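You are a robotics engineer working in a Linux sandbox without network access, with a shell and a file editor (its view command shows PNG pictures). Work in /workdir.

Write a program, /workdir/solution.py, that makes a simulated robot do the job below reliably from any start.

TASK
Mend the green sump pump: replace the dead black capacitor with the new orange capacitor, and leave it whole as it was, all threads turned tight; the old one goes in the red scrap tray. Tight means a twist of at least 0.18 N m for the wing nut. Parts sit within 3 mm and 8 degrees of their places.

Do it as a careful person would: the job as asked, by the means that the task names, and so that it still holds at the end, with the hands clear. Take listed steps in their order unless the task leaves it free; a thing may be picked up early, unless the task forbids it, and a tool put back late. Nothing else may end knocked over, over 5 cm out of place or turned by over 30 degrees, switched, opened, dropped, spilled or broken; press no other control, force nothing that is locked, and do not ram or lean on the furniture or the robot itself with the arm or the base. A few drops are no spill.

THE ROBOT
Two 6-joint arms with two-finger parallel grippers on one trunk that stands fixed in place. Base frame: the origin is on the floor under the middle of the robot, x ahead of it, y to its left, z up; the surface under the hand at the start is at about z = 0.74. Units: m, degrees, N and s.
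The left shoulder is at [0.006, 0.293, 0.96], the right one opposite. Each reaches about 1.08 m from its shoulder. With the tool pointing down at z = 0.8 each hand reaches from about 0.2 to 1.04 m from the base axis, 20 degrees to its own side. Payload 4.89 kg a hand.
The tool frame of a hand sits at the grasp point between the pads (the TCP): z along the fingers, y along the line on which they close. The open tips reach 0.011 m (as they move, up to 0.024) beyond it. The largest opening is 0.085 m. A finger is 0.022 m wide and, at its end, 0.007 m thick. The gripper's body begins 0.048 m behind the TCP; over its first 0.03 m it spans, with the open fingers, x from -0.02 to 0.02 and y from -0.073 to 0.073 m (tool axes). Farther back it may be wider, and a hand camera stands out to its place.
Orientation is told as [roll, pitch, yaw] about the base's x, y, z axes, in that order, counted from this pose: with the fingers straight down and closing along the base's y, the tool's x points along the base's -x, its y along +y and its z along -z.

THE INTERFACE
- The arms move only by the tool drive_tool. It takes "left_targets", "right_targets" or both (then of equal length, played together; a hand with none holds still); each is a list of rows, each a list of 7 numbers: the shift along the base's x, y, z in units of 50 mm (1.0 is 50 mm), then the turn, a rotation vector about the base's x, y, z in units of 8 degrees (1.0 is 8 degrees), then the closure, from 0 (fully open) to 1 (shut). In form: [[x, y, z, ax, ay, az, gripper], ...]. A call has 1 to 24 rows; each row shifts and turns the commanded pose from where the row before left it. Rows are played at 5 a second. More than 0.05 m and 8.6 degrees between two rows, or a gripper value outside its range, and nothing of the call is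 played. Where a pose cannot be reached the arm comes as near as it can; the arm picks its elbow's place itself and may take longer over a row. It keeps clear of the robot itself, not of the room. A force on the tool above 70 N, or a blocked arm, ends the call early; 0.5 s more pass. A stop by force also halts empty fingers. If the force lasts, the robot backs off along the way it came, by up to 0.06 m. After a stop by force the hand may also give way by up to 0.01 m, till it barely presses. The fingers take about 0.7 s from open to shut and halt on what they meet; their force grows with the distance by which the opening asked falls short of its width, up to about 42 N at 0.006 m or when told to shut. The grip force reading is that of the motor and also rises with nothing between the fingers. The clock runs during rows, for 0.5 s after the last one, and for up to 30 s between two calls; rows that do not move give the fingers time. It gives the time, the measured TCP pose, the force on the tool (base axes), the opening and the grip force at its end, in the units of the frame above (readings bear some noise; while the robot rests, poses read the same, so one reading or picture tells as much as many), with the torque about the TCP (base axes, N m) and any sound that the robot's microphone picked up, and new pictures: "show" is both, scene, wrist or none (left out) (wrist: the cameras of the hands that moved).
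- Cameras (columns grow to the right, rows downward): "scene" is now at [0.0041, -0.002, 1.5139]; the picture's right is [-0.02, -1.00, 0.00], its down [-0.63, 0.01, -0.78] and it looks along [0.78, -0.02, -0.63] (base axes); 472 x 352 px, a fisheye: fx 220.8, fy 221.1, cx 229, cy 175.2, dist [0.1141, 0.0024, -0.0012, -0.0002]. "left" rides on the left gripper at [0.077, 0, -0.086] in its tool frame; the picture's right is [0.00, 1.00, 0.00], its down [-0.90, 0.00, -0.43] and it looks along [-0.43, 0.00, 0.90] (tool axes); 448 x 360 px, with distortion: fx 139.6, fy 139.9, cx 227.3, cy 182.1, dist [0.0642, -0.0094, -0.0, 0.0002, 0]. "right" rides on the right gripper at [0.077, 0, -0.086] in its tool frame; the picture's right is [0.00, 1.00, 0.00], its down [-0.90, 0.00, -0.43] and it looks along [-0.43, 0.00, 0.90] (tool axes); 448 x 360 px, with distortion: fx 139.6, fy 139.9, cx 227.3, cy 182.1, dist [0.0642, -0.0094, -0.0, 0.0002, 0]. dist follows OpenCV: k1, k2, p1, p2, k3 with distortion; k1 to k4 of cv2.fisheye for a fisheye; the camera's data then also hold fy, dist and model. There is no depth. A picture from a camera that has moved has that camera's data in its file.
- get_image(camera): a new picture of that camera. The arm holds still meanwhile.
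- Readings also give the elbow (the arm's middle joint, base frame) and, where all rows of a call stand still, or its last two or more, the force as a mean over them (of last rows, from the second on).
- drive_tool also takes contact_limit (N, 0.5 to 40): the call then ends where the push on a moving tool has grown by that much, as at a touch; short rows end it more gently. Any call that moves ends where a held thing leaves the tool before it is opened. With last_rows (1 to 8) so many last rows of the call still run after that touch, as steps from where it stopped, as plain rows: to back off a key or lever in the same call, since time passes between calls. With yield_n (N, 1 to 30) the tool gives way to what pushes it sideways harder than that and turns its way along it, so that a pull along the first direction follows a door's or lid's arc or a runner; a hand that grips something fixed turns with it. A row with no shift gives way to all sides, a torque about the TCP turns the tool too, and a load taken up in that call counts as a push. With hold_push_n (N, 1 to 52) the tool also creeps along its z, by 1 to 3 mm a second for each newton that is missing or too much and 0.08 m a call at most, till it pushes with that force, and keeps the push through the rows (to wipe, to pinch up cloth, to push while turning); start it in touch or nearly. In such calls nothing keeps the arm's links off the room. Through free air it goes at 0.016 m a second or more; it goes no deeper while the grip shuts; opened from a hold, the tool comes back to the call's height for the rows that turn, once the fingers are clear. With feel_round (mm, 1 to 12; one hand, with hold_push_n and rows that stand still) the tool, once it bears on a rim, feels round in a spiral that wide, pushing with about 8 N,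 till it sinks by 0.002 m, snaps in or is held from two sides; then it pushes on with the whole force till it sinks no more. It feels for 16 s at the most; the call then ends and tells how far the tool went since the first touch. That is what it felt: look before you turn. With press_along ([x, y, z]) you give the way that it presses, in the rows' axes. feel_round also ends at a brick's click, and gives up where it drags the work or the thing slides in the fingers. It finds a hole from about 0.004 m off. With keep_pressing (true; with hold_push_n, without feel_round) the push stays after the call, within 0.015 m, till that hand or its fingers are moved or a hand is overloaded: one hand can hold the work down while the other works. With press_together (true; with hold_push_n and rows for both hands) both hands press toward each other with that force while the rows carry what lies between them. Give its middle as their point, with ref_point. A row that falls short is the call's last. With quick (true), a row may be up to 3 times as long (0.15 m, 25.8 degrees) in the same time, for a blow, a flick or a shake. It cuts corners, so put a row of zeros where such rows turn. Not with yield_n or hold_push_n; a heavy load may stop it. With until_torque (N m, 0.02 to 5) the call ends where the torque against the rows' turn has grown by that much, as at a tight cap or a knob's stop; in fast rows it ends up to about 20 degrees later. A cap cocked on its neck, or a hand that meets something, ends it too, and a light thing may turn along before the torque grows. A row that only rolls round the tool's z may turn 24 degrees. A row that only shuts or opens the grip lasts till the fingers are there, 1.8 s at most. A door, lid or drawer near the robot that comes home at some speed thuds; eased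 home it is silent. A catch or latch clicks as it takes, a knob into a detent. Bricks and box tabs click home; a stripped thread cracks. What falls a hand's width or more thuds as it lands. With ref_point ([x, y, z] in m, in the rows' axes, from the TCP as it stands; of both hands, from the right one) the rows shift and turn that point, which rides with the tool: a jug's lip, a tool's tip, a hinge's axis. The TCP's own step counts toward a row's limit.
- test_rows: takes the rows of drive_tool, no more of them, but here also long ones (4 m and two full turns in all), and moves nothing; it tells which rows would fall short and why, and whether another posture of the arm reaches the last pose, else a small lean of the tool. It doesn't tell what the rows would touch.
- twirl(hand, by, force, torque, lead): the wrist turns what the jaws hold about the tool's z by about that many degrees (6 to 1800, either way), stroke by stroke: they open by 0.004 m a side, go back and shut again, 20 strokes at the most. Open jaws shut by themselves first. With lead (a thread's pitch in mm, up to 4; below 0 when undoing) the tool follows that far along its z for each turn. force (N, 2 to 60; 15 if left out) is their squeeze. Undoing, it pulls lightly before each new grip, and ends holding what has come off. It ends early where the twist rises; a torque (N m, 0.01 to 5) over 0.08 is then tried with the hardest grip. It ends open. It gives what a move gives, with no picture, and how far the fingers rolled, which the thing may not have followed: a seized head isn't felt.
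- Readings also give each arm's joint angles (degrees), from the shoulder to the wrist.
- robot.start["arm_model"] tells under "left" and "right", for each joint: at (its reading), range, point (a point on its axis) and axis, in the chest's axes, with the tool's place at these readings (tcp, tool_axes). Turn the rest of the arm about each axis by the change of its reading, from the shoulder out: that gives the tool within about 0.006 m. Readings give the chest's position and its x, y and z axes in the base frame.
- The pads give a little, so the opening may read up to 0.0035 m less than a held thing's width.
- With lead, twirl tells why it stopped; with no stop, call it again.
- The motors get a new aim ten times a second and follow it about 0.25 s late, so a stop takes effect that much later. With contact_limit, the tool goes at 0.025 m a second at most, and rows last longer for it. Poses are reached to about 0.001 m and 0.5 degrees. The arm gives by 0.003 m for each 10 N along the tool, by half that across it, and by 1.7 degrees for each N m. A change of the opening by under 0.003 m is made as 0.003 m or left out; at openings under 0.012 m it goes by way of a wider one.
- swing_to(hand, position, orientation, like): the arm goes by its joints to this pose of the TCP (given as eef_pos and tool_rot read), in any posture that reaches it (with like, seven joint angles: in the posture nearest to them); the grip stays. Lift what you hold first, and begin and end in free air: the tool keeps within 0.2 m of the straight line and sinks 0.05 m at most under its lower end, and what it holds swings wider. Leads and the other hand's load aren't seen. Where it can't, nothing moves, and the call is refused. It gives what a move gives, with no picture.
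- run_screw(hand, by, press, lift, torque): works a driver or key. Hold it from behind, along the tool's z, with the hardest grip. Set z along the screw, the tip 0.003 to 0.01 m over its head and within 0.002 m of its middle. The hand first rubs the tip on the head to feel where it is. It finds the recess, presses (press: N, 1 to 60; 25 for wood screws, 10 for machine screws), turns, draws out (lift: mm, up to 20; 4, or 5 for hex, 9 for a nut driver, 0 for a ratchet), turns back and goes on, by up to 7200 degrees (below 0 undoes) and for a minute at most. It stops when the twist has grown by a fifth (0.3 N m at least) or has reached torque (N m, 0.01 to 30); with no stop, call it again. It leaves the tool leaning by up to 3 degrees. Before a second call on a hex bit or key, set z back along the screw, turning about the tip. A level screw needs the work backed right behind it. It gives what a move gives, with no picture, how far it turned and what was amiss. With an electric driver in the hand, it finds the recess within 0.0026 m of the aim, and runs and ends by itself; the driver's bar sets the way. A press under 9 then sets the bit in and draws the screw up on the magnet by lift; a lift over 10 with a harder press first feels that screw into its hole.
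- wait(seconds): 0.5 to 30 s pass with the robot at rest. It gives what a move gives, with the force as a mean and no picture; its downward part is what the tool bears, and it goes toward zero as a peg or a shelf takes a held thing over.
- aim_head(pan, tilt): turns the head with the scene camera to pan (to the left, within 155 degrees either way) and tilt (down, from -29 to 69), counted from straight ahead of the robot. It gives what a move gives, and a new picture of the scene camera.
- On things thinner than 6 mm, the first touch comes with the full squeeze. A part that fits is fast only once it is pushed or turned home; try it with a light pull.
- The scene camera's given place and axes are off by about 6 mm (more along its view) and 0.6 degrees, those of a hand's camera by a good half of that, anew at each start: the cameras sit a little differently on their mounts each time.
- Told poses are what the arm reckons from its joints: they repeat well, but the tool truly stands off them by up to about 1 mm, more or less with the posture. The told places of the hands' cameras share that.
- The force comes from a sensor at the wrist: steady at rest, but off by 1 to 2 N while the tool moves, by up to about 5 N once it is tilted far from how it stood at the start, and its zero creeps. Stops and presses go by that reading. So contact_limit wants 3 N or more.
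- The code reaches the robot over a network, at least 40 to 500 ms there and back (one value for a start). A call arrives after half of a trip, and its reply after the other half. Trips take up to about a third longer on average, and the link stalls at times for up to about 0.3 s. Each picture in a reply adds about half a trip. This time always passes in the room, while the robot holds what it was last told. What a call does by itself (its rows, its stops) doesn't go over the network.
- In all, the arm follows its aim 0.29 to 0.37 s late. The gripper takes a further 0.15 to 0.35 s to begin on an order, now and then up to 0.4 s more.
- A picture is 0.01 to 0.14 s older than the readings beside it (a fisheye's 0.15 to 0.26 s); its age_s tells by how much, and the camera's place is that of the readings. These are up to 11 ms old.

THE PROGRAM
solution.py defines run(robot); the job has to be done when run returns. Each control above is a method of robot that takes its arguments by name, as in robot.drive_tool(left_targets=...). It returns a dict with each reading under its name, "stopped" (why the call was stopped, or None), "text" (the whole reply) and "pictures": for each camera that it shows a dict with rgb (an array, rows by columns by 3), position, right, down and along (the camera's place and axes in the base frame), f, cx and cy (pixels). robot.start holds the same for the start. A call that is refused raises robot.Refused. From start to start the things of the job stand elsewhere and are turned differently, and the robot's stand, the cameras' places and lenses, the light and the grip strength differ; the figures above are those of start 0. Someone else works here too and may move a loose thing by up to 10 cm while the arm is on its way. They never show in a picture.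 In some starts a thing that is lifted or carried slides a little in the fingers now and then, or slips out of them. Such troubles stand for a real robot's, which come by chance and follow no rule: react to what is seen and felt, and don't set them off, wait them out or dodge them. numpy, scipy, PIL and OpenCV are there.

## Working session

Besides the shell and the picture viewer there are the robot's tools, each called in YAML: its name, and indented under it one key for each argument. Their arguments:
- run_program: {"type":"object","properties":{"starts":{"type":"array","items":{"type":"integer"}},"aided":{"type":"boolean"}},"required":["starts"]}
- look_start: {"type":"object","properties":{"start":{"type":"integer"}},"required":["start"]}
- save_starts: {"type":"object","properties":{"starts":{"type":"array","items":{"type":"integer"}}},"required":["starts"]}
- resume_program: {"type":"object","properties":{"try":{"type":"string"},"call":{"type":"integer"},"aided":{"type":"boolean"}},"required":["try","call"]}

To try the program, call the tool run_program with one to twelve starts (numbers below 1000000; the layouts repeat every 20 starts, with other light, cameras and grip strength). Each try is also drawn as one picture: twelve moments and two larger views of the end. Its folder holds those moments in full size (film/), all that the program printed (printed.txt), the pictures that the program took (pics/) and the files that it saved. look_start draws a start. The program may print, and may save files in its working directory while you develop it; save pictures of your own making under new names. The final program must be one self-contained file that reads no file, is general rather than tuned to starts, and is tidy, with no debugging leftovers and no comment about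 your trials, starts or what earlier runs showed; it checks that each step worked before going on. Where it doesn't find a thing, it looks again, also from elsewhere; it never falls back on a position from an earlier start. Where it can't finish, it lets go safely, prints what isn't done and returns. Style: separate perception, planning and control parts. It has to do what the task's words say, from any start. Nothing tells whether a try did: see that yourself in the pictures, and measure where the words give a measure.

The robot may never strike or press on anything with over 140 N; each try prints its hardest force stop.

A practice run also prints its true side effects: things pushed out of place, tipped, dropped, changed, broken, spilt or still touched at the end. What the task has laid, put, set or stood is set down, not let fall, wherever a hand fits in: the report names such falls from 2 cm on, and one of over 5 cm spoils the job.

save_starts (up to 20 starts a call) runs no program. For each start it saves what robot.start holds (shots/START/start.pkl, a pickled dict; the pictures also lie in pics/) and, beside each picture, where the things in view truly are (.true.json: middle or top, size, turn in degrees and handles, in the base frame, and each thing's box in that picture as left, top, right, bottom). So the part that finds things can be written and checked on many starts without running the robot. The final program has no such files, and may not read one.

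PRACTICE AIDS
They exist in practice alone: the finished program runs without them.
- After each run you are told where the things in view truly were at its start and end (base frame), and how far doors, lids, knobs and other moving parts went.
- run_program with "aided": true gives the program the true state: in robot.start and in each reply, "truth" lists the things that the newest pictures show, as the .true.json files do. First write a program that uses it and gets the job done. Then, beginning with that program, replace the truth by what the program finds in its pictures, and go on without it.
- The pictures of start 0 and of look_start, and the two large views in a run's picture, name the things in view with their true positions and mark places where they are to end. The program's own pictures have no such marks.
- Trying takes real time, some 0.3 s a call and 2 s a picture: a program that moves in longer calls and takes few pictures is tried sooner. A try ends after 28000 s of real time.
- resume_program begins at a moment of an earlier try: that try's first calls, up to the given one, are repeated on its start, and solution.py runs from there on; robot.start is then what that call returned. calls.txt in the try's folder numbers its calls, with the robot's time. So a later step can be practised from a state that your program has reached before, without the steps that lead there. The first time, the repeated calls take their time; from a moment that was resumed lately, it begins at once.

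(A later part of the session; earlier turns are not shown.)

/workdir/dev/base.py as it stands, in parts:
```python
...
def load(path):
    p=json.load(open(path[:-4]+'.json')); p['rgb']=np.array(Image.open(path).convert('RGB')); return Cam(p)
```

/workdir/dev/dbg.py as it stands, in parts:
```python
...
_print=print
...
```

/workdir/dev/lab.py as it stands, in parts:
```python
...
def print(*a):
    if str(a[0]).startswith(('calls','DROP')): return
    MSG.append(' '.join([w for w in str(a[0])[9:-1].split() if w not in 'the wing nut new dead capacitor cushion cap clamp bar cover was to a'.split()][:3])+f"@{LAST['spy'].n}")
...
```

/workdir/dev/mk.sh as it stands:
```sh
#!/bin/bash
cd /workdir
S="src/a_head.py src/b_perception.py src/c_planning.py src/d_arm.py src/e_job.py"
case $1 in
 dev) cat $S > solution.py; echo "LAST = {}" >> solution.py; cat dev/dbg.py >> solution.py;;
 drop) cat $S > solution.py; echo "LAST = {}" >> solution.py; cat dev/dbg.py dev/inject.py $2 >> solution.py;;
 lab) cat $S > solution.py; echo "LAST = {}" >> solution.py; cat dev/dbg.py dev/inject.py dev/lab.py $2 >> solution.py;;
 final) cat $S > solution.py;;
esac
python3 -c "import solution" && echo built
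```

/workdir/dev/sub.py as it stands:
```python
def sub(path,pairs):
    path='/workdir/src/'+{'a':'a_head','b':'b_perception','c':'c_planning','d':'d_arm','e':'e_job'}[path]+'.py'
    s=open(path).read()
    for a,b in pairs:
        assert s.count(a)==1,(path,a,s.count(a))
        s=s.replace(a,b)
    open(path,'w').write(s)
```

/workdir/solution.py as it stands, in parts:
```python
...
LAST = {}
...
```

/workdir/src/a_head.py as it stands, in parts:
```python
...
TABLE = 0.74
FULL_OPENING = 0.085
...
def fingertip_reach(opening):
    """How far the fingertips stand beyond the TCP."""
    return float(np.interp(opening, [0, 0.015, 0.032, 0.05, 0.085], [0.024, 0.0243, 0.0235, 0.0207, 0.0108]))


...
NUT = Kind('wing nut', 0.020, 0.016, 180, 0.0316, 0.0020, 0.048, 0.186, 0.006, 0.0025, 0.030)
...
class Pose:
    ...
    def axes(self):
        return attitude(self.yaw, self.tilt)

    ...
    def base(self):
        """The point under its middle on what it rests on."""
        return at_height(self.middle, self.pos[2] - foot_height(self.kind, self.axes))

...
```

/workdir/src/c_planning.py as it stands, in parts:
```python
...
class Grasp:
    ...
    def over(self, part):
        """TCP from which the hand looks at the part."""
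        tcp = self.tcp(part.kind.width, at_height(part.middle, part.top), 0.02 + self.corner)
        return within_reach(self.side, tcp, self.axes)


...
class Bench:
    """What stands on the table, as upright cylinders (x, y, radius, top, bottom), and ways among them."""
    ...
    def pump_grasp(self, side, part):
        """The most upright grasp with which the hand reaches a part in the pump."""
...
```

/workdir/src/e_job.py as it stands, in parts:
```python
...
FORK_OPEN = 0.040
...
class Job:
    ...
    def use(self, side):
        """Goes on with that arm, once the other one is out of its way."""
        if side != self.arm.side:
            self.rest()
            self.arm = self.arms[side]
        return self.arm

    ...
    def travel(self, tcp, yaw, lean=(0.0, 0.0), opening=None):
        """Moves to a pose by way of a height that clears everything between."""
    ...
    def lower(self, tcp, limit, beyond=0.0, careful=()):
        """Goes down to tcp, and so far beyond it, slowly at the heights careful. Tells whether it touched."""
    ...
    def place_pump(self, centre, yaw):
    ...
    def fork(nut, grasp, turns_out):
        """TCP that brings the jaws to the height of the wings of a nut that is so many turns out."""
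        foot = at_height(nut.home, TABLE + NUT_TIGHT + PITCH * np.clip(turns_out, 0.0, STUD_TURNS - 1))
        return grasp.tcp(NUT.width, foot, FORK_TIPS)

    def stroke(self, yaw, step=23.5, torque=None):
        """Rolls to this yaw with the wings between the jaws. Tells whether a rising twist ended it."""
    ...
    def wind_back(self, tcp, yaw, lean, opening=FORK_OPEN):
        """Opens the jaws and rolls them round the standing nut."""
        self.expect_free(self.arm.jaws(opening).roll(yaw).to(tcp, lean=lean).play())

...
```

```bash
cd /workdir; python3 dev/story.py 042_start143 150 300 | cut -c1-170 | head -150; cat dev/story.py; cat dev/dbg.py
```

```text
151 lab/recover/search r[384 -212 1050] r[0 0 -0] w85.1 B(645 -81 915 y90 t0) T(388 -160 744 y-90 t0)
155 ab/step/pick/take/look_closely r[388 -160 792] r[0 0 90] w33.9 B(389 -160 740 y90 t0) T(388 -160 744 y-90 t0)
158 lab/step/pick/take/grip r[388 -161 792] r[0 0 -90] w33.9 B(388 -160 740 y90 t0) T(388 -160 744 y-90 t0)
159 lab/step/pick/take/grip/lower r[388 -161 766] r[0 0 -90] w33.9 B(388 -160 740 y90 t0) T(388 -160 744 y-90 t0)
160 lab/step/pick/take/grip r[388 -161 766] r[0 0 -90] w14.0 B(388 -160 740 y90 t0) T(388 -160 744 y-90 t0)
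161 lab/step/pick/lift r[388 -160 795] r[0 0 -90] w14.0 B(388 -160 740 y90 t0) T(388 -160 774 y-90 t0)
162 lab/carry r[531 -116 978] r[0 0 -90] w0.0 F[0 -0 -0] stopped in row 1: the held thing left the tool B(388 -160 740 y90 t0) T(433 -113 744 y-88 t180)
163 lab/recover/free_hand r[531 -116 978] r[0 0 -90] w40.0 B(388 -160 740 y90 t0) T(433 -113 744 y-88 t180)
164 lab/recover/free_hand/rise r[531 -116 1018] r[0 0 -90] w40.0 B(388 -160 740 y90 t0) T(433 -113 744 y-88 t180)
165 lab/recover/sits_in_pump r[646 -81 975] r[0 0 90] w33.9 B(645 -81 923 y90 t0) T(433 -113 744 y-88 t180)
169 lab/recover/search r[531 -166 1050] r[0 0 -0] w85.1 B(645 -81 915 y90 t0) T(433 -113 744 y-88 t180)
173 ep/pick/park/take/look_closely r[435 -114 793] r[0 -0 32] w34.4 B(435 -113 740 y92 t0) T(433 -113 744 y-88 t180)
175 lab/step/pick/park/take/grip r[432 -111 793] r[-0 -0 31] w81.5 B(432 -112 740 y92 t0) T(433 -113 744 y-88 t180)
176 step/pick/park/take/grip/lower r[432 -112 766] r[0 -0 31] w81.5 B(432 -112 740 y92 t0) T(433 -113 744 y-88 t180)
177 lab/step/pick/park/take/grip r[432 -112 772] r[0 -0 31] w0.0 F[-0 0 2] stopped in row 1 (right hand): the held thing left the tool; the comma B(432 -112 740 y92 t0) T
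178 lab/recover/free_hand r[432 -112 772] r[0 -0 31] w40.0 B(432 -112 740 y92 t0) T(433 -111 744 y-88 t180)
179 lab/recover/free_hand/rise r[432 -111 811] r[0 -0 31] w40.0 B(432 -112 740 y92 t0) T(433 -111 744 y-88 t180)
186 lab/recover/search r[545 -271 1049] r[0 -0 0] w84.8 B(432 -112 740 y92 t0) T(433 -111 744 y-88 t180)
190 ep/pick/park/take/look_closely r[434 -110 793] r[0 -0 -28] w34.4 B(434 -111 740 y92 t0) T(433 -111 744 y-88 t180)
193 lab/step/pick/park/take/grip r[433 -112 792] r[0 -0 32] w80.9 B(433 -112 740 y92 t0) T(433 -111 744 y-88 t180)
194 step/pick/park/take/grip/lower r[433 -111 766] r[0 -0 32] w80.9 B(433 -112 740 y92 t0) T(433 -111 744 y-88 t180)
195 lab/step/pick/park/take/grip r[433 -112 771] r[0 0 32] w0.0 B(433 -112 740 y92 t0) T(433 -108 744 y-89 t180)
196 lab/recover/free_hand r[433 -112 772] r[0 0 32] w40.0 B(433 -112 740 y92 t0) T(433 -108 744 y-89 t180)
197 lab/recover/free_hand/rise r[432 -112 805] r[0 0 32] w40.0 B(433 -112 740 y92 t0) T(433 -108 744 y-89 t180)
210 lab/recover/search r[426 -80 1050] r[0 0 0] w85.1 B(433 -112 740 y92 t0)
213 ep/pick/park/take/look_closely r[559 -262 848] r[-0 0 -42] w81.2 B(559 -262 796 y78 t0) T(433 -108 744 y-89 t180)
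215 lab/recover/free_hand r[559 -262 848] r[-0 0 -42] w85.1 B(559 -262 796 y78 t0) T(433 -108 744 y-89 t180)
216 lab/recover/free_hand/rise r[559 -263 888] r[-0 0 -42] w85.1 B(559 -262 796 y78 t0) T(433 -108 744 y-89 t180)
229 lab/recover/search r[426 -81 1050] r[0 -0 0] w85.1 B(559 -262 796 y78 t0)
233 ep/pick/park/take/look_closely r[436 -109 793] r[-0 -0 -28] w33.6 B(435 -109 740 y92 t0) T(433 -108 744 y-89 t180)
235 lab/step/pick/park/take/grip r[433 -110 792] r[0 -0 -30] w80.9 B(432 -110 740 y90 t0) T(433 -108 744 y-89 t180)
236 step/pick/park/take/grip/lower r[432 -110 766] r[0 -0 -30] w80.9 B(432 -110 740 y90 t0) T(433 -108 744 y-89 t180)
237 lab/step/pick/park/take/grip r[433 -110 772] r[0 -0 -30] w0.0 F[-0 -0 0] stopped in row 1 (right hand): the force on the tool passed its limit  B(432 -110 740 y90 t0)
238 lab/recover/free_hand r[433 -110 772] r[0 -0 -30] w40.0 B(432 -110 740 y90 t0) T(432 -111 744 y-89 t180)
239 lab/recover/free_hand/rise r[432 -110 812] r[0 -0 -30] w40.0 B(432 -110 740 y90 t0) T(432 -111 744 y-89 t180)
258 lab/recover/search r[665 -80 1050] r[0 0 150] w85.1 B(432 -110 740 y90 t0) T(432 -111 744 y-89 t180)
260 ep/pick/park/take/look_closely r[560 -264 847] r[0 0 -34] w81.2 B(560 -264 794 y86 t0) T(432 -111 744 y-89 t180)
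262 lab/recover/free_hand r[560 -264 847] r[0 0 -34] w85.1 B(560 -264 794 y86 t0) T(432 -111 744 y-89 t180)
263 lab/recover/free_hand/rise r[560 -264 886] r[0 0 -34] w85.1 B(560 -264 794 y86 t0) T(432 -111 744 y-89 t180)
280 lab/recover/search r[560 -314 1050] r[0 -0 150] w85.1 B(560 -264 794 y86 t0) T(432 -111 744 y-89 t180)
287 ab/step/pick/take/look_closely r[456 212 796] r[-0 -0 -72] w34.4 B(456 211 744 y108 t0)
289 lab/withdraw/free_hand r[456 212 796] r[-0 -0 -72] w42.3 B(456 211 744 y108 t0)
290 lab/withdraw/free_hand/rise r[456 212 836] r[-0 -0 -72] w42.3 B(456 211 744 y108 t0)
291 lab/withdraw/rest r[359 -309 1170] r[0 0 0] w42.3 B(456 211 744 y108 t0)
"""compact story: one line per phase, with the belief and the truth of the part"""
import sys,pickle,numpy as np
KEY={'wing nut':'wing nut','cover':'cover','clamp bar':'clamp bar','cushion cap':'cushion','dead capacitor':'black','new capacitor':'orange','scrap tray':'tray'}
L=pickle.load(open(f'/workdir/runs/{sys.argv[1]}/log.pkl','rb')); a,b=int(sys.argv[2]),int(sys.argv[3])
SKIP={'play','<lambda>','persist','refit','fetch','first','<genexpr>','remove','look','drive_tool','call','travel','pause','expect_free'}
prev=None; truth={}
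rows=[]
for e in L:
    for t in e.get('truth',[]):
        if 'centre' in t: truth.setdefault(t['name'],{})
    if not a<=e['n']<=b: continue
    tag='/'.join(t for t in e['tags'] if t not in SKIP)[-30:]
    h='left' if 'left_targets' in e['kw'] else 'right' if 'right_targets' in e['kw'] else None
    s=f"{e['n']} {tag}"
    if h:
        f=lambda k,d=0,m=1:' '.join(f'{x*m:.{d}f}' for x in e[h+'_'+k])
        s+=f" {h[0]}[{f('eef_pos',0,1000)}] r[{f('tool_rot')}] w{e[h+'_width']*1000:.1f}"
        if e['stopped']: s+=f" F[{f('ft_force')}] "+('touch' if 'as was asked' in e['stopped'] else e['stopped'][:70])
    if e['part'] and e['part'][1] is not None:
        n,p,yaw,fit,tilt=e['part']
        s+=f" B({p[0]*1000:.0f} {p[1]*1000:.0f} {p[2]*1000:.0f} y{yaw:.0f} t{tilt})"
        c=[t for t in e.get('truth',[]) if KEY[n] in t['name'] and 'centre' in t]
        if c:
            t=min(c,key=lambda t:np.linalg.norm(np.array(t['centre'])-p)); q=np.array(t['centre'])*1000
            s+=f" T({q[0]:.0f} {q[1]:.0f} {q[2]:.0f} y{t['yaw']:.0f} t{t['tilt']:.0f})"
    if h or not rows or rows[-1][0]!=tag:
        if rows and rows[-1][0]==tag and not rows[-1][2]: rows.pop()
        rows.append((tag,s,bool(h and e['stopped'])))
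for r in rows: print(r[1])


# ---------------- dev-only logging wrapper
import inspect, pickle, traceback, time
class Spy:
    def __init__(s, robot):
        s._r=robot; s.start=robot.start; s.Refused=robot.Refused; s.log=[]; s.n=0
        LAST['truth']=robot.start.get('truth',[])
    def __getattr__(s, name):
        f=getattr(s._r,name)
        def call(**kw):
            tags=[]; fr=inspect.currentframe().f_back; part=None
            while fr and fr.f_code.co_name not in ('run','_run'):
                tags.append(fr.f_code.co_name); p=fr.f_locals.get('part') or fr.f_locals.get('nut') or fr.f_locals.get('old')
                if part is None and isinstance(p,Part): part=(p.kind.name,None if p.pos is None else p.pos.copy(),p.yaw,p.fitted,p.tilt)
                fr=fr.f_back
            s.n+=1
            res=f(**kw)
            LAST['truth']=res.get('truth',[])
            e={k:v for k,v in res.items() if k!='pictures'}
            e['pics']={c:{k:v for k,v in p.items() if k!='rgb'} for c,p in (res.get('pictures') or {}).items()}
            e.update(n=s.n,fn=name,kw=kw,tags=tags[::-1],part=part)
            job=LAST.get('job')
            if job and job.load: e['load']=(job.load.part.kind.name,job.load.offset.copy())
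            s.log.append(e)
            return res
        return call
_print=print
def print(*a): _print(*a, f"[n{LAST['spy'].n}]" if 'spy' in LAST else '')
_run=run
_init=Job.__init__
def _spy_init(self,robot):
    _init(self,robot); LAST['job']=self
Job.__init__=_spy_init
def run(robot):
    spy=LAST['spy']=Spy(robot); t0=time.process_time()
    try: _run(spy)
    except Exception: _print(traceback.format_exc(limit=-3)[-700:])
    finally:
        pickle.dump(spy.log,open('log.pkl','wb'))
        print('calls',spy.n,'t',max(e.get('t',0) for e in spy.log),'cpu',round(time.process_time()-t0,1))
```

```bash
cd /workdir; cat dev/inject.py dev/one.py dev/lab.py dev/lab_bar.py; ls runs/042_start143 | head; tail -30 runs/042_start143/printed.txt | cut -c1-200
```

```text
# ---------------- dev-only: practice drops, to exercise the recovery
import zlib
def truth_of(part, truth):
    key={'wing nut':'wing nut','cover':'cover','clamp bar':'bar','cushion cap':'cushion','dead capacitor':'black','new capacitor':'orange'}[part.kind.name]
    return [t for t in truth if key in t['name']]
class Dropper:
    def __init__(s, robot, wanted):
        s._r=robot; s.start=robot.start; s.Refused=robot.Refused
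        s.rng=np.random.default_rng(zlib.crc32(np.asarray(robot.start['pictures']['scene']['rgb']).tobytes())+CONFIG.get('seed',0))
        s.wanted=wanted; s.load=None; s.left=None; s.count={}
    def __getattr__(s, name): return getattr(s._r,name)
    def drive_tool(s, **kw):
        job=LAST['job']; load=job.load
        key=[k for k in kw if k.endswith('_targets')][0]; rows=kw[key]
        tags=[]; fr=inspect.currentframe().f_back
        while fr: tags.append(fr.f_code.co_name); fr=fr.f_back
        if load is not s.load:
            s.load=load; s.left=None
            if load:
                k=s.count[load.part]=s.count.get(load.part,0)+1
                if s.wanted(s,job,load.part,k,tags): s.left=int(s.rng.integers(*CONFIG.get('rows',(0,16))))
        if load and s.left is not None and 'carry' in tags:
            moving=[i for i,r in enumerate(rows) if np.abs(r[:6]).max()>0.01]
            if s.left<len(moving) or len(rows)<24:
                k=moving[s.left%len(moving)]; s.left=None
                g=1-min(0.085,load.part.kind.width+0.014)/0.085
                rows=[r if i<k else r[:6]+[g] for i,r in enumerate((rows+[[0]*6+[g]]*4)[:min(24,k+4)])]
                res=s._r.drive_tool(**{key:rows})
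                res=s._r.drive_tool(**{key:[[0]*6+[kw[key][0][6]]]*2})
                res['stopped']='stopped in row 1: the held thing left the tool'
                print('DROP',load.part.kind.name)
                return res
            s.left-=len(moving)
        return s._r.drive_tool(**kw)
CONFIG={'seed':0}
TODO={'n':0}
def wanted(s,job,part,k,tags):
    if k>2 or TODO['n']>=5: return False
    p={'wing nut':0.4,'cover':0.0,'clamp bar':0.25,'cushion cap':0.4,'dead capacitor':0.5,'new capacitor':0.6}[part.kind.name]
    if part in TODO or s.rng.random()>p: return False
    TODO[part]=1; TODO['n']+=1
    return True
_outer=run
def run(robot):
    TODO.clear(); TODO['n']=0
    _outer(Dropper(robot,wanted))
# recovery lab: drop one kind of part again and again on its real way, and fetch it back each time
def near_truth(part,point):
    c=[t for t in truth_of(part,LAST['truth']) if 'centre' in t and not (part.kind is NUT and t['centre'][2]>0.925 and t['tilt']<3 and part.pos[2]<0.9)]
    return min(c,key=lambda t:np.linalg.norm(np.array(t['centre'])-point)) if c else None
def lab(robot):
    job=Job(robot); rng=np.random.default_rng(zlib.crc32(np.asarray(robot.start['pictures']['scene']['rgb']).tobytes())+CONFIG['seed'])
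    job.persist(job.survey,None); b=job.bench; dropper=LAST['dropper']
    name=CONFIG['kinds'][LAST['k']%len(CONFIG['kinds'])]
    part={'nut':job.nuts[int(rng.integers(3))],'new':job.new,'cap':job.cap,'bar':job.bar,'old':job.old,'cover':job.cover}[name]
    for p in [part] if name=='nut' else job.parts[:{'new':6,'cover':4,'bar':5,'cap':6,'old':6}[name]]: job.persist(job.remove,p)
    if name in ('new',): job.persist(job.scrap,job.old)
    R={}
    def pick(part):
        if part.kind is OLD:
            R['r']=job.fetch(part,lambda:first(b.plan_transfer(s,part,b.floor(job.tray.pos),up_to(6 if part.fitted else 24)) for s in ([job.main] if part.fitted else ARM_AXIS)),nearest_side(job.tray.pos))
        else:
            job.remove(part)
            R['r']=job.fetch(part,lambda:None if part.tilt else b.plan_transfer(job.main,part,part.home,up_to(18 if part.kind is NUT else 6)),job.main)
        job.lift()
    job.persist(pick,part)
    for trial in range(CONFIG['n']):
        route=R['r']; k=int(rng.integers(0,1000))
        try:
            if part.kind is OLD:
                job.travel(at_height(b.centre+rng.uniform(0.02,0.12)*unit(bearing(job.tray.pos-b.centre)),TABLE+0.26),job.arm.yaw); dropper.armed=1; job.carry(route,0.09)
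            elif part.kind is not NEW and rng.random()<0.5:
                job.carry(route,part.kind.entry+0.016); dropper.armed=k
                job.carry(b.plan_set_down(part,route.put,b.parking_places(part,{job.main})),0.03)
            else:
                dropper.armed=k; job.carry(route,part.kind.entry+0.016)
        except Mishap: pass
        dropper.armed=None
        n0=LAST['spy'].n; state=[]
        def step(part):
            if not state: state.append(1); raise Mishap('lab')
            if len(state)==1:
                t=near_truth(part,part.middle)
                state.append(f"{name} n{n0} "+(f"{np.round((np.array(t['centre'])-b.centre)*100).astype(int).tolist()} t{t['tilt']:.0f} e{np.linalg.norm(t['centre']-part.middle)*1000:.0f}".replace(', ',',') if t else '?')+f" b{part.tilt} m{LAST.get('merit',0):.2f}"); LAST['merit']=0
            pick(part)
        del MSG[:]
        try: job.persist(step,part); res='ok'
        except Failure as f: res=f'FAIL {f}'
        t=near_truth(part,job.arm.pos)
        _print(state[1] if len(state)>1 else f'{name} n{n0}',res,f"+{LAST['spy'].n-n0}",f"t{t['tilt']:.0f}" if t and t['tilt']>4 else '','|'.join(MSG[1:]))
        if res!='ok': break
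    job.withdraw()
MSG=[]
def print(*a):
    if str(a[0]).startswith(('calls','DROP')): return
    MSG.append(' '.join([w for w in str(a[0])[9:-1].split() if w not in 'the wing nut new dead capacitor cushion cap clamp bar cover was to a'.split()][:3])+f"@{LAST['spy'].n}")
class Armed:
    def __init__(s, robot): s._r=robot; s.start=robot.start; s.Refused=robot.Refused; s.armed=None
    def __getattr__(s, name): return getattr(s._r,name)
    def drive_tool(s, **kw):
        if s.armed is None: return s._r.drive_tool(**kw)
        job=LAST['job']; key=[k for k in kw if k.endswith('_targets')][0]; rows=kw[key]
        moving=[i for i,r in enumerate(rows) if np.abs(r[:6]).max()>0.01] or [0]
        if len(rows)==24 and s.armed%5==0: s.armed=s.armed//5*5+1; return s._r.drive_tool(**kw)
        k=moving[s.armed//5%len(moving)]; s.armed=None
        g=1-min(0.085,job.load.part.kind.width+0.014)/0.085
        rows=[r if i<k else r[:6]+[g] for i,r in enumerate((rows+[[0]*6+[g]]*4)[:min(24,k+4)])]
        s._r.drive_tool(**{key:rows})
        res=s._r.drive_tool(**{key:[[0]*6+[kw[key][0][6]]]*2})
        res['stopped']='stopped in row 1: the held thing left the tool'
        return res
_run=lab
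_bp=best_pair
def best_pair(seen):
    r=_bp(seen)
    if inspect.currentframe().f_back.f_code.co_name=='search': LAST['merit']=r[0]
    return r
_outer=run
def run(robot):
    LAST['dropper']=Armed(robot); LAST['k']=zlib.crc32(np.asarray(robot.start['pictures']['left']['rgb']).tobytes())
    _outer(LAST['dropper'])
CONFIG={'seed':0,'kinds':['bar'],'n':8}
calls.txt
film
film.png
log.pkl
pics
printed.txt
solution.py
bar n144 [-26,-8,0] t0 e1 b0 m0.96 ok +17  
bar n162 [-21,-3,0] t180 e2 b0 m0.99 FAIL the trouble keeps coming back +126  fingers did not@177|fingers did not@195|is not where@214|fingers did not@237|is not where@261|is not where@288
```

```bash
cd /workdir; python3 - <<'E'
import pickle,glob,numpy as np
# does anything move without being touched? pump, tray and new capacitor over all logged tries
from collections import defaultdict
mx=defaultdict(list)
for d in sorted(glob.glob('runs/*/log.pkl')):
    try: L=pickle.load(open(d,'rb'))
    except Exception as e: continue
    first={}; m=defaultdict(float)
    for e in L:
        for t in e.get('truth',[]) or []:
            if 'centre' not in t: continue
            n=t['name']
            if any(k in n for k in('wing','cover','bar','cushion','capacitor')): continue
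            c=np.array(t['centre']); key=n
            first.setdefault(key,c); m[key]=max(m[key],np.linalg.norm(c-first[key]))
    for k,v in m.items(): mx[k].append((round(v*1000),d.split('/')[1]))
for k,v in mx.items(): print(k,len(v),sorted(v)[-4:])
E
python3 dev/story.py 042_start160 0 400 | grep -n "met\|touch" | head -0; tail -12 runs/042_start160/printed.txt | cut -c1-220
```

```text
green sump pump 147 [(1, '043_start137'), (2, '030_start125'), (4, '041_start159'), (8, '016_start0')]
red scrap tray 147 [(2, '027_start122'), (4, '039_start153'), (4, '040_start154'), (203, '040_start152')]
leaflet 140 [(0, '043_start137'), (3, '038_start149'), (6, '038_start151'), (36, '039_start152')]
casing tube 138 [(0, '043_start136'), (0, '043_start137'), (0, '043_start161'), (242, '023_start48')]
stage diffuser 125 [(223, '035_start135'), (223, '040_start155'), (223, '041_start156'), (223, '041_start157')]
outlet head 112 [(0, '042_start145'), (0, '043_start136'), (0, '043_start137'), (0, '043_start161')]
stage impeller 101 [(113, '034_start133'), (113, '041_start156'), (113, '042_start143'), (113, '043_start136')]
bar n158 [0,0,18] t0 e2 b0 m1.04 ok +23  
bar n182 [1,-19,0] t0 e2 b0 m1.00 ok +16  
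bar n199 [-1,-13,0] t180 e2 b0 m0.94 ok +28 t180 
bar n230 [0,0,18] t180 e1 b0 m0.00 ok +23 t178 
bar n255 [-3,0,14] t180 e4 b0 m0.96 FAIL the trouble keeps coming back +90 t180 fingers met something@269|fingers met something@280|fingers met something@295|hand met something@309|fingers met something@327|fingers met s
```

```bash
cd /workdir; python3 - <<'E'
import pickle,glob,numpy as np
out=[]
for d in sorted(glob.glob('runs/*/log.pkl')):
    try: L=pickle.load(open(d,'rb'))
    except Exception as e: continue
    first=None; m=0; near=False
    for e in L:
        if first is not None and any(np.linalg.norm(np.array(e.get(s+'_eef_pos',[9,9,9]))-first)<0.05 for s in('left','right')): break
        for t in e.get('truth',[]) or []:
            if 'orange' in t['name'] and 'centre' in t:
                c=np.array(t['centre'])
                if first is None: first=c
                m=max(m,np.linalg.norm(c-first))
    if first is not None: out.append((round(m*1000),d.split('/')[1]))
print(len(out),sorted(out)[-8:])
E
python3 dev/story.py 042_start160 255 300 | cut -c1-170
```

```text
147 [(0, '043_start161'), (1, '023_start48'), (2, '024_start108'), (4, '040_start155'), (12, '032_start128'), (27, '030_start124'), (233, '025_start116'), (432, '034_start133')]
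255 lab/carry r[844 -130 965] r[0 -0 -90] w0.0 F[0 -0 0] stopped in row 1: the held thing left the tool B(853 -320 740 y0 t0) T(812 -134 876 y93 t180)
256 lab/recover/free_hand r[844 -130 965] r[0 -0 -90] w40.0 B(853 -320 740 y0 t0) T(812 -134 876 y93 t180)
257 lab/recover/free_hand/rise r[844 -130 1004] r[0 -0 -90] w40.0 B(853 -320 740 y0 t0) T(812 -134 876 y93 t180)
258 lab/recover/sits_in_pump r[843 -130 975] r[-0 0 90] w34.0 B(844 -130 923 y90 t0) T(812 -134 876 y93 t180)
262 lab/recover/search r[844 -180 1050] r[0 0 -0] w85.1 B(844 -130 915 y90 t0) T(812 -134 876 y93 t180)
266 ep/pick/park/take/look_closely r[808 -132 924] r[1 -10 -27] w82.4 B(811 -134 868 y93 t0) T(812 -134 876 y93 t180)
268 lab/step/pick/park/take/grip r[809 -133 924] r[0 -10 -26] w82.8 B(811 -136 868 y94 t0) T(812 -134 876 y93 t180)
269 step/pick/park/take/grip/lower r[808 -135 925] r[1 -10 -26] w82.1 F[-1 0 3] touch B(811 -136 868 y94 t0) T(812 -134 876 y93 t180)
270 lab/recover/free_hand r[808 -137 924] r[0 -10 -26] w85.1 B(811 -136 868 y94 t0) T(812 -134 876 y93 t180)
271 lab/recover/free_hand/rise r[809 -137 964] r[-0 -10 -26] w85.1 B(811 -136 868 y94 t0) T(812 -134 876 y93 t180)
274 lab/recover/search r[811 -187 1050] r[0 0 0] w85.1 B(811 -136 868 y94 t0) T(812 -134 876 y93 t180)
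277 ep/pick/park/take/look_closely r[808 -132 925] r[0 -10 -27] w81.5 B(810 -134 870 y93 t0) T(812 -134 876 y93 t180)
279 lab/step/pick/park/take/grip r[809 -133 925] r[0 -10 -27] w81.5 B(810 -135 870 y94 t0) T(812 -134 876 y93 t180)
280 step/pick/park/take/grip/lower r[809 -134 925] r[0 -10 -26] w81.5 F[-2 1 2] touch B(810 -135 870 y94 t0) T(812 -134 876 y93 t180)
281 lab/recover/free_hand r[809 -135 924] r[0 -10 -26] w85.1 B(810 -135 870 y94 t0) T(812 -134 876 y93 t180)
282 lab/recover/free_hand/rise r[809 -135 964] r[-0 -10 -27] w85.1 B(810 -135 870 y94 t0) T(812 -134 876 y93 t180)
289 lab/recover/search r[743 -321 1050] r[-0 0 -0] w85.1 B(810 -135 870 y94 t0) T(812 -134 876 y93 t180)
292 ep/pick/park/take/look_closely r[806 -132 923] r[0 -10 -28] w81.2 B(810 -134 869 y92 t0) T(812 -134 876 y93 t180)
294 lab/step/pick/park/take/grip r[807 -134 923] r[0 -10 -26] w81.5 B(810 -136 869 y94 t0) T(812 -134 876 y93 t180)
295 step/pick/park/take/grip/lower r[807 -135 920] r[0 -10 -26] w81.2 F[-1 -0 -0] touch B(810 -136 869 y94 t0) T(812 -134 876 y93 t180)
296 lab/recover/free_hand r[808 -136 920] r[0 -10 -26] w84.8 B(810 -136 869 y94 t0) T(812 -134 876 y93 t180)
297 lab/recover/free_hand/rise r[808 -136 961] r[0 -10 -26] w85.1 B(810 -136 869 y94 t0) T(812 -134 876 y93 t180)
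300 lab/recover/search r[810 -186 1050] r[-0 0 -0] w85.1 B(810 -136 869 y94 t0) T(812 -134 876 y93 t180)
```

```bash
cd /workdir; python3 - <<'E'
import pickle,glob,numpy as np
for r in ['025_start116','034_start133','030_start124','032_start128']:
    L=pickle.load(open(f'runs/{r}/log.pkl','rb')); last=None; k=0
    for e in L:
        for t in e.get('truth',[]) or []:
            if 'orange' in t['name'] and 'centre' in t:
                c=np.array(t['centre'])
                if (last is None or np.linalg.norm(c-last)>0.008) and k<3:
                    k+=1; print(r,e['n'],np.round(c*1000),'t',t['tilt'],'/'.join(e['tags'])[-60:], e['part'][0] if e['part'] else '')
                    last=c
E
```

```text
025_start116 1 [ 648. -127.  767.] t 0 persist/survey/use/rest/travel/play 
025_start116 164 [ 708. -131.  767.] t 0 persist/refit/fetch/take/look_closely/travel/play new capacitor
025_start116 174 [ 708. -131.  797.] t 0 persist/refit/lift/play new capacitor
034_start133 1 [828. -53. 767.] t 0 lab/persist/survey/use/rest/travel/play 
034_start133 160 [ 804. -112.  767.] t 0 lab/persist/pick/fetch/take/look_closely/travel/play new capacitor
034_start133 168 [ 803. -116.  797.] t 0 lab/persist/pick/fetch/park/lift/play new capacitor
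030_start124 1 [ 647. -112.  767.] t 0 lab/persist/survey/use/rest/travel/play 
030_start124 41 [ 664. -132.  768.] t 1 lab/persist/remove/put_aside/set_down/carry/travel/play wing nut
032_start128 1 [ 618. -145.  767.] t 0 lab/persist/survey/use/rest/travel/play 
032_start128 57 [ 626. -154.  767.] t 0 lab/play wing nut
```

```bash
cd /workdir; python3 - <<'E'
import pickle,glob,numpy as np
for d in sorted(glob.glob('runs/*/log.pkl')):
    try: L=pickle.load(open(d,'rb'))
    except Exception as e: continue
    last={}; touched={}
    for e in L:
        hands=[np.array(e[s+'_eef_pos']) for s in('left','right') if s+'_eef_pos' in e]
        for n,c in last.items():
            if any(np.linalg.norm(h-c)<0.065 for h in hands): touched[n]=True
        T=[t for t in e.get('truth',[]) or [] if 'centre' in t and not t['name'].startswith(('stage','casing','outlet'))]
        names=[t['name'] for t in T]
        for t in T:
            n=t['name']
            if names.count(n)>1 or 'wing' in n: continue
            c=np.array(t['centre'])
            if n in last and not touched.get(n) and np.linalg.norm(c-last[n])>0.015 and c[2]<0.8 and last[n][2]<0.8:
                print(d.split('/')[1],e['n'],n,np.round(last[n]*1000),np.round(c*1000),'/'.join(e['tags'])[-40:])
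            last[n]=c; touched[n]=any(np.linalg.norm(h-c)<0.065 for h in hands)
E
```

```text
024_start100 147 sump pump cover [-803. -417.   63.] [-721. -425.   36.] <lambda>/lab/study/play
024_start109 170 sump pump cover [553.   9. 783.] [589.  74. 788.] <lambda>/lab/study/travel/play
025_start116 164 new orange capacitor [ 648. -127.  767.] [ 708. -131.  767.] efit/fetch/take/look_closely/travel/play
030_start124 41 new orange capacitor [ 647. -112.  767.] [ 664. -132.  768.] ove/put_aside/set_down/carry/travel/play
033_start134 29 new orange capacitor [495.  64. 755.] [475.  67. 755.] lab/play
034_start133 160 new orange capacitor [828. -53. 767.] [ 804. -112.  767.] pick/fetch/take/look_closely/travel/play
040_start152 185 dead black capacitor [404. 127. 775.] [418. 108. 759.] lab/persist/recover/free_hand/play
040_start155 201 dead black capacitor [-157. -372.   15.] [-378. -370.   15.] lab/persist/recover/free_hand/play
040_start155 202 dead black capacitor [-378. -370.   15.] [-466. -370.   15.] lab/persist/recover/free_hand/rise/play
041_start156 464 new orange capacitor [ 585. -110.  767.] [ 580. -161.  767.] pick/fetch/take/look_closely/travel/play
```

```bash
cd /workdir/dev; python3 - <<'E'
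from sub import sub
sub('c',[('''        return np.ptp(part.corners @ self.axes[:, 1]) + (0.010 if self.tight else 0.020)
''','''        return np.ptp(part.corners @ self.axes[:, 1]) + (0.010 if self.tight else 0.020)

    def spans(self, part):
        """Tells whether the jaws open wide enough. Their tips sink as they shut, and must not land on a flat part."""
        opening = self.opening(part)
        return opening <= FULL_OPENING and fingertip_reach(0.0) - fingertip_reach(opening) < part.top - part.base[2] + 0.001
'''),
('''for grasp in grasps if grasp.opening(part) <= FULL_OPENING]''','''for grasp in grasps if grasp.spans(part)]''')])
E
cat srch.py; grep -h "m[01]\.[0-9][0-9]" ../runs/04*/printed.txt | cut -c1-60 | awk '{print $1, $7}' | sort | uniq -c | awk '{printf "%s:%s ",$2,$3}'
```

```text
"""python3 dev/srch.py run a b : redo the search pictures of calls a..b with the current source"""
import sys; sys.path.insert(0,'/workdir/dev')
from per import *
exec(open('/workdir/src/c_planning.py').read())
run=sys.argv[1]; a,b=int(sys.argv[2]),int(sys.argv[3]); ims=[]
for e in index(run):
    if not a<=e['n']<=b or not e.get('part'): continue
    p=pic(e); v=View(p); kind=KINDS[e['part'][0]]; im=np.ascontiguousarray(p['rgb']).copy()
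    S=sightings(v,Part(kind),np.array([0.65,0,TABLE]),0.6)
    for s in S[:5]:
        cv2.polylines(im,[np.int32(v.outline(s.corners))],True,(0,255,0),1); u=v.project(s.middle)
        cv2.putText(im,f'{s.agreement:.2f}/{s.quality:.2f}',(int(u[0])+8,int(u[1])),0,0.4,(255,255,0),1)
    cv2.putText(im,str(e['n']),(4,14),0,0.5,(255,255,0),1); ims.append(im)
sheet(ims,3,'/workdir/tmp/v.png')
bar:m0.00 bar:m0.84 bar:m0.92 bar:m0.94 bar:m0.96 bar:m0.97 bar:m0.98 bar:m0.99 bar:m1.00 bar:m1.04 cap:+52 cap:m0.94 cap:m0.95 cap:m1.06 cap:m1.08 cap:m1.10 cap:m1.11 new:m0.00 new:m0.77 new:m0.81 new:m0.82 new:m0.83 new:m0.85 new:m0.86 new:m0.88 new:m0.90 new:m0.91 new:m0.94 new:m0.95 new:m0.96 new:m0.97 new:m0.98 new:m0.99 new:m1.04 new:m1.09 new:m1.12 
```

```bash
cd /workdir; cat dev/lab_cover.py dev/lab_old.py dev/lab_nut.py; echo "CONFIG={'seed':1,'kinds':['cover','old','nut'],'n':6}" > dev/lab_mix.py; dev/mk.sh lab dev/lab_mix.py
```

```text
CONFIG={'seed':0,'kinds':['cover'],'n':8}
CONFIG={'seed':0,'kinds':['old'],'n':8}
CONFIG={'seed':0,'kinds':['nut'],'n':8}
built
```

run_program:
  starts: [162,163,164,165,166,167]
  aided: true

```text
start 162: the program ran to its end; ended at 1157 s after 380 calls; force stops 0; side effects: none; picture: runs/044_start162/film.png
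truly, at the start (base frame, m): new orange capacitor middle [0.813, 0.031, 0.767], turned 0.0 degrees; sump pump cover middle [0.707, 0.02, 0.918], turned -90.0 degrees; wing nut middle [0.763, 0.02, 0.93], turned -90.0 degrees; wing nut middle [0.661, 0.079, 0.93], turned -90.0 degrees; wing nut middle [0.661, -0.039, 0.93], turned -90.0 degrees; red scrap tray top [0.638, 0.235, 0.744], turned -75.0 degrees
truly, at the end (base frame, m): red cushion cap middle [0.496, 0.23, 0.746], turned -135.0 degrees; sump pump cover middle [0.407, 0.161, 0.786], turned -90.0 degrees; clamp bar middle [0.425, 0.02, 0.744], turned -90.0 degrees; wing nut middle [0.515, 0.049, 0.75], turned 72.0 degrees; wing nut middle [0.526, 0.13, 0.75], turned 65.0 degrees; wing nut middle [0.515, -0.031, 0.75], turned -50.0 degrees; dead black capacitor middle [0.508, 0.318, 0.771], turned 62.0 degrees; red scrap tray top [0.544, 0.361, 0.744], turned -62.0 degrees
old n173 [-6,18,3] t180 e5 b0 m0.83 FAIL the trouble keeps coming back +203 t180 left fingers@203|fingers met something@234|fingers met something@287|fingers met something@318|fingers met something@350|fingers met something@376

start 163: the program ran to its end; ended at 870 s after 320 calls; force stops 0; side effects: none; picture: runs/044_start163/film.png
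truly, at the start (base frame, m): new orange capacitor middle [0.782, 0.01, 0.767], turned 137.0 degrees; sump pump cover middle [0.657, -0.08, 0.918], turned -90.0 degrees; wing nut middle [0.611, -0.021, 0.93], turned -90.0 degrees; wing nut middle [0.611, -0.139, 0.93], turned -90.0 degrees; red scrap tray top [0.513, 0.118, 0.744], turned -59.0 degrees
truly, at the end (base frame, m): new orange capacitor middle [0.782, 0.01, 0.767], turned 137.0 degrees; red cushion cap middle [0.465, -0.27, 0.746], turned -150.0 degrees; sump pump cover middle [0.597, -0.28, 0.786], turned -89.0 degrees; clamp bar middle [0.385, -0.16, 0.744], turned -90.0 degrees; wing nut middle [0.466, -0.109, 0.75], turned -68.0 degrees; wing nut middle [0.476, -0.19, 0.75], turned 51.0 degrees; wing nut middle [0.465, -0.029, 0.75], turned -45.0 degrees; dead black capacitor middle [0.623, -0.046, 0.899], turned -82.0 degrees; red scrap tray top [0.513, 0.118, 0.744], turned -59.0 degrees
old n152 [-2,3,16] t0 e6 b0 m0.70 FAIL the dead capacitor was not found +163  is not where@177|is not where@206|is not where@231|is not where@262|is not where@288

start 164: the program ran to its end; ended at 492 s after 183 calls; force stops 0; side effects: none; picture: runs/044_start164/film.png
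truly, at the start (base frame, m): new orange capacitor middle [0.647, -0.112, 0.767], turned -179.0 degrees; sump pump cover middle [0.757, -0.03, 0.918], turned -90.0 degrees; wing nut middle [0.711, 0.029, 0.93], turned -90.0 degrees; wing nut middle [0.711, -0.089, 0.93], turned -90.0 degrees; red scrap tray top [0.664, 0.167, 0.744], turned -106.0 degrees; red scrap tray middle [0.664, 0.167, 0.755], turned -106.0 degrees
truly, at the end (base frame, m): new orange capacitor middle [0.647, -0.112, 0.767], turned -179.0 degrees; sump pump cover middle [0.831, -0.283, 0.775], turned 94.0 degrees; clamp bar middle [0.745, -0.03, 0.919], turned -90.0 degrees; wing nut middle [0.565, -0.059, 0.75], turned -69.0 degrees; wing nut middle [0.575, -0.139, 0.75], turned 80.0 degrees; wing nut middle [0.564, 0.021, 0.75], turned -47.0 degrees; red scrap tray top [0.664, 0.167, 0.744], turned -106.0 degrees
cover n134 FAIL the cover was not found +45 t135 left fingers@135

start 165: the program ran to its end; ended at 310 s after 134 calls; force stops 0; side effects: none; picture: runs/044_start165/film.png
truly, at the start (base frame, m): new orange capacitor middle [0.728, -0.149, 0.767], turned 16.0 degrees; sump pump cover middle [0.607, 0.02, 0.918], turned -90.0 degrees; wing nut middle [0.663, 0.02, 0.93], turned -90.0 degrees; wing nut middle [0.561, 0.079, 0.93], turned -90.0 degrees; wing nut middle [0.561, -0.039, 0.93], turned -90.0 degrees; red scrap tray top [0.689, 0.204, 0.744], turned -125.0 degrees; green sump pump middle [0.604, 0.008, 0.836], turned -90.0 degrees
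truly, at the end (base frame, m): new orange capacitor middle [0.728, -0.149, 0.767], turned 16.0 degrees; sump pump cover middle [0.607, 0.022, 0.918], turned -88.0 degrees; wing nut middle [0.664, 0.024, 0.936], turned -86.0 degrees; wing nut middle [0.559, 0.079, 0.93], turned -88.0 degrees; wing nut middle [0.564, -0.039, 0.93], turned -88.0 degrees; red scrap tray top [0.689, 0.204, 0.744], turned -125.0 degrees
nut n65 [-16,8,1] t0 e2 b0 m0.97 ok +14  
nut n81 [7,0,20] t0 e1 b0 m0.00 FAIL the trouble keeps coming back +48  jams@89|jams@97|jams@105|jams@113|jams@121|jams@129

start 166: the program ran to its end; ended at 731 s after 280 calls; force stops 0; side effects: none; picture: runs/044_start166/film.png
truly, at the start (base frame, m): new orange capacitor middle [0.809, 0.051, 0.767], turned -111.0 degrees; sump pump cover middle [0.657, 0.02, 0.918], turned -90.0 degrees; wing nut middle [0.713, 0.02, 0.93], turned -90.0 degrees; wing nut middle [0.611, 0.079, 0.93], turned -90.0 degrees; wing nut middle [0.611, -0.039, 0.93], turned -90.0 degrees; red scrap tray top [0.598, 0.235, 0.744], turned -77.0 degrees; green sump pump middle [0.653, 0.008, 0.836], turned -90.0 degrees; casing tube middle [0.655, 0.43, 0.809], turned -90.0 degrees; red scrap tray middle [0.598, 0.235, 0.755], turned -77.0 degrees
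truly, at the end (base frame, m): red cushion cap middle [0.645, 0.02, 0.908], turned -90.0 degrees; sump pump cover middle [0.417, 0.148, 0.775], turned -166.0 degrees; clamp bar middle [0.645, 0.02, 0.919], turned -90.0 degrees; wing nut middle [0.485, 0.049, 0.746], turned -10.0 degrees; wing nut middle [0.491, 0.153, 0.75], turned 62.0 degrees; wing nut middle [0.465, -0.022, 0.75], turned -48.0 degrees; dead black capacitor middle [0.645, 0.02, 0.883], turned -90.0 degrees; red scrap tray top [0.598, 0.235, 0.744], turned -77.0 degrees
cover n143 [-25,21,5] t0 e11 b0 m0.68 ok +31  
cover n177 [-14,4,5] t0 e15 b0 m0.73 ok +27  
cover n205 [-14,4,5] t0 e14 b0 m0.73 ok +29  
cover n236 FAIL the cover was not found +37 t134

start 167: the program ran to its end; ended at 849 s after 326 calls; force stops 0; side effects: sump cap dead was dropped, not set down; picture: runs/044_start167/film.png
truly, at the start (base frame, m): new orange capacitor middle [0.884, -0.227, 0.767], turned 110.0 degrees; sump pump cover middle [0.807, -0.08, 0.918], turned -90.0 degrees; wing nut middle [0.863, -0.08, 0.93], turned -90.0 degrees; wing nut middle [0.761, -0.021, 0.93], turned -90.0 degrees; wing nut middle [0.761, -0.139, 0.93], turned -90.0 degrees; red scrap tray top [0.752, 0.126, 0.744], turned -125.0 degrees
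truly, at the end (base frame, m): new orange capacitor middle [0.884, -0.227, 0.767], turned 110.0 degrees; red cushion cap middle [0.634, 0.05, 0.746], turned -90.0 degrees; sump pump cover middle [0.746, -0.28, 0.786], turned -90.0 degrees; clamp bar middle [0.534, -0.16, 0.744], turned -90.0 degrees; wing nut middle [0.616, -0.11, 0.75], turned -63.0 degrees; wing nut middle [0.625, -0.189, 0.75], turned 49.0 degrees; wing nut middle [0.515, -0.039, 0.746], turned -99.0 degrees; dead black capacitor middle [0.927, 0.359, 0.755], turned -46.0 degrees; red scrap tray top [0.753, 0.129, 0.744], turned -123.0 degrees
old n150 [12,19,2] t90 e13 b0 m1.02 ok +19 t90 
old n170 [7,15,2] t90 e12 b90 m1.01 ok +21 t90 
old n193 [-28,8,2] t90 e5 b90 m0.94 ok +26 t90 
old n221 [-25,9,2] t90 e8 b90 m0.88 ok +26 t90 
old n249 [13,44,2] t90 e654 b0 m0.60 FAIL the trouble keeps coming back +70 t90 is not where@282|hand met something@299|hand met something@304|hand met something@309|hand met something@314|hand met something@319
```

```bash
cd /workdir; python3 - <<'E'
import pickle,glob,numpy as np
KEY={'wing nut':'wing nut','cover':'cover','clamp bar':'clamp bar','cushion cap':'cushion','dead capacitor':'black','new capacitor':'orange'}
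n=0
for d in sorted(glob.glob('runs/*/log.pkl')):
    try: L=pickle.load(open(d,'rb'))
    except Exception as e: continue
    loads=0; prev=None
    for i,e in enumerate(L):
        ld=e.get('load')
        if ld and not prev: loads+=1
        prev=ld
        s=e.get('stopped') or ''
        if ld and 'left the tool' in s and s!='stopped in row 1: the held thing left the tool' and not any(t in e['tags'] for t in('grip','stroke')):
            h='left' if 'left_targets' in e['kw'] else 'right'
            p=np.array(e[h+'_eef_pos']); C=None; T=None
            for f in L[:i+1]:
                for t in f.get('truth',[]) or []:
                    if t['name']=='green sump pump' and 'centre' in t: C=np.array(t['centre'])
            for f in L[i+1:i+12]:
                c=[t for t in f.get('truth',[]) or [] if KEY[ld[0]] in t['name'] and 'centre' in t]
                if c and ld[0]!='wing nut': T=c[0]
            print(d.split('/')[1],ld[0][:9],f'#{loads}','/'.join(t for t in e['tags'] if t not in('play','persist','travel'))[-24:],np.round((p-C*[1,1,0]-[0,0,.74])*100).astype(int) if C is not None else p, (np.round((np.array(T['centre'])-C*[1,1,0]-[0,0,.74])*100).astype(int),round(T['tilt'])) if T and C is not None else '')
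E
python3 dev/story.py 044_start165 78 100 | cut -c1-170
```

```text
016_start0 wing nut #3 <lambda>/remove/unscrew [-4 -5 23] 
018_start0 wing nut #3 a>/remove/set_down/carry [-22   1  24] 
018_start5 cushion c #9 move/park/set_down/carry [-20  -2   5] (array([-19,  -2,   1]), 0)
022_start40 wing nut #1 put_aside/set_down/carry [-20  -7   6] 
022_start52 cushion c #11 refit/feel_in/lower [-1  1 19] (array([-22, -16,   1]), 0)
022_start59 wing nut #1 put_aside/set_down/carry [-19  -9   7] 
023_start48 wing nut #1 put_aside/set_down/carry [-21  -4  22] 
023_start48 dead capa #8 scrap/carry [-11  23  26] (array([-7, -6,  2]), 90)
023_start60 cushion c #7 move/park/set_down/carry [-28  -3  16] (array([-31, -16,   1]), 180)
023_start79 wing nut #15 refit/lift [-22  -2   6] 
024_start110 cover #5 da>/lab/remove/park/lift [-1  1 28] (array([ 0,  1, 18]), 0)
027_start123 wing nut #13 etch/park/set_down/carry [-22  -7  33] 
030_start124 wing nut #1 put_aside/set_down/carry [-15  -4  27] 
031_start130 cover #5 remove/park/lift [-1  1 27] (array([ 0,  1, 18]), 0)
031_start142 new capac #10 refit/carry [11  2 17] (array([11,  2,  3]), 0)
032_start124 wing nut #2 lab [-20   2  18] 
032_start124 wing nut #9 etch/park/set_down/carry [-19  -2  27] 
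032_start126 wing nut #9 lab [-14  -4  25] 
035_start136 wing nut #5 put_aside/set_down/carry [-21  12  27] 
042_start160 wing nut #3 put_aside/set_down/carry [-18 -10   6] 
042_start160 cover #5 lab/remove/park/lift [-1  1 27] (array([ 0,  1, 18]), 0)
044_start164 cover #6 b/recover/free_hand/lift [-1  1 31] (array([  8, -24,   4]), 135)
044_start167 dead capa #9 lab [ 9 21 23] (array([ 6, 16,  2]), 90)
78 lab/step/pick/take/grip l[439 96 766] r[0 -0 -4] w31.6 B(439 96 740 y176 t0) T(439 96 750 y-93 t1)
79 lab/step/pick/lift l[439 96 795] r[0 -0 -4] w31.6 B(439 96 740 y176 t0) T(438 96 780 y-93 t1)
81 lab/carry l[664 19 975] r[0 -0 -0] w0.0 F[0 1 0] stopped in row 1: the held thing left the tool B(439 96 740 y176 t0) T(561 79 930 y-90 t0)
82 lab/recover/free_hand l[664 19 975] r[0 -0 -0] w40.2 B(439 96 740 y176 t0) T(561 79 930 y-90 t0)
83 lab/recover/free_hand/rise l[664 19 1015] r[0 -0 -0] w40.2 B(439 96 740 y176 t0) T(561 79 930 y-90 t0)
84 lab/recover/sits_in_pump l[663 20 995] r[0 -0 -20] w48.0 B(663 19 932 y90 t0) T(663 20 936 y-91 t0)
86 lab/step/pick/unscrew l[663 19 989] r[0 0 -91] w40.2 B(663 19 926 y-0 t0) T(663 20 936 y-91 t0)
88 lab/step/pick/unscrew/lower l[663 19 962] r[0 0 -91] w40.2 B(663 19 926 y-0 t0) T(663 20 936 y-91 t0)
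89 lab/step/pick/unscrew/stroke l[664 15 962] r[0 -1 -62] w13.7 F[3 -10 -0] stopped in row 5 (left hand): the torque grew by the amount asked; the B(663 19 926 y-0 t0) T(
90 lab/recover/free_hand l[664 15 962] r[0 -1 -64] w40.6 B(663 19 926 y-0 t0) T(663 20 936 y-88 t0)
91 lab/recover/free_hand/rise l[663 20 1002] r[0 -0 -63] w40.6 B(663 19 926 y-0 t0) T(663 20 936 y-88 t0)
92 lab/recover/sits_in_pump l[662 20 995] r[-0 0 -20] w48.4 B(663 19 932 y90 t0) T(663 20 936 y-88 t0)
94 lab/step/pick/unscrew l[662 19 989] r[-0 0 -88] w40.6 B(663 19 926 y-178 t0) T(663 20 936 y-88 t0)
96 lab/step/pick/unscrew/lower l[662 20 961] r[-0 0 -88] w40.6 B(663 19 926 y-178 t0) T(663 20 936 y-88 t0)
97 lab/step/pick/unscrew/stroke l[664 16 962] r[0 -0 -61] w13.7 F[4 -9 0] stopped in row 4 (left hand): the torque grew by the amount asked; the B(663 19 926 y-178 t0) T(
98 lab/recover/free_hand l[662 14 963] r[-0 -0 -62] w40.2 B(663 19 926 y-178 t0) T(663 22 936 y-88 t0)
99 lab/recover/free_hand/rise l[663 20 1002] r[0 0 -62] w40.2 B(663 19 926 y-178 t0) T(663 22 936 y-88 t0)
100 lab/recover/sits_in_pump l[664 19 995] r[0 0 -20] w48.0 B(663 19 932 y90 t0) T(663 22 936 y-88 t0)
```

```bash
cd /workdir; sed -n 80,90p runs/044_start165/calls.txt | cut -c1-110; cat > dev/x_nut.py <<'E'
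def x(robot):
    job=Job(robot); arm=job.use('left') if False else job.arms['left']; job.arm=arm; job.main='left'
    job.bench=b=Bench(np.array([0.595,0.0195,TABLE]),job.parts,job.tray)
    job.place_pump(b.centre,0.0); nut=job.nuts[0]; nut.turns=6.0; nut.home=np.array([0.663,0.0195,0.926]); nut.pos=nut.home; nut.yaw=0
    g=b.pump_grasp('left',nut)
    def show(tag):
        t=min([t for t in LAST['truth'] if 'wing' in t['name'] and 'centre' in t],key=lambda t:np.linalg.norm(np.array(t['centre'])-nut.home),default=None)
        _print(tag,round(arm.yaw),'w',round(arm.width*1000,1),'tw',round(arm.twist,2),np.round(arm.force),np.round(np.array(t['centre'])*1000,1) if t else '',round(t['yaw']) if t else '')
    job.travel(g.over(nut),-90,g.lean,FORK_OPEN); job.lower(job.fork(nut,g,6),5.0); show('fork')
    s=job.stroke(arm.yaw+40,7.0,torque=0.1); show(f'ccw {s}')
    s=job.stroke(-90-60,14.0,torque=0.25); show(f'cw {s}')
    s=job.stroke(-90+12,14.0,torque=0.25); show(f'back {s}')
    s=job.stroke(-90+100,14.0,torque=0.25); show(f'on {s}')
    job.wind_back(arm.aim,0.0,g.lean,NUT.opening); show('open')
_run=x
E
cat src/a_head.py src/b_perception.py src/c_planning.py src/d_arm.py src/e_job.py > solution.py; echo "LAST = {}" >> solution.py; cat dev/dbg.py dev/x_nut.py >> solution.py; python3 -c "import solution"
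```

```text
80 197.5 s drive_tool
81 203.1 s drive_tool
82 204.7 s drive_tool
83 206.5 s drive_tool
84 208.3 s drive_tool
85 210.1 s drive_tool
86 212.7 s drive_tool
87 212.8 s get_image
88 216.6 s drive_tool
89 216.7 s get_image
90 219.5 s drive_tool
```

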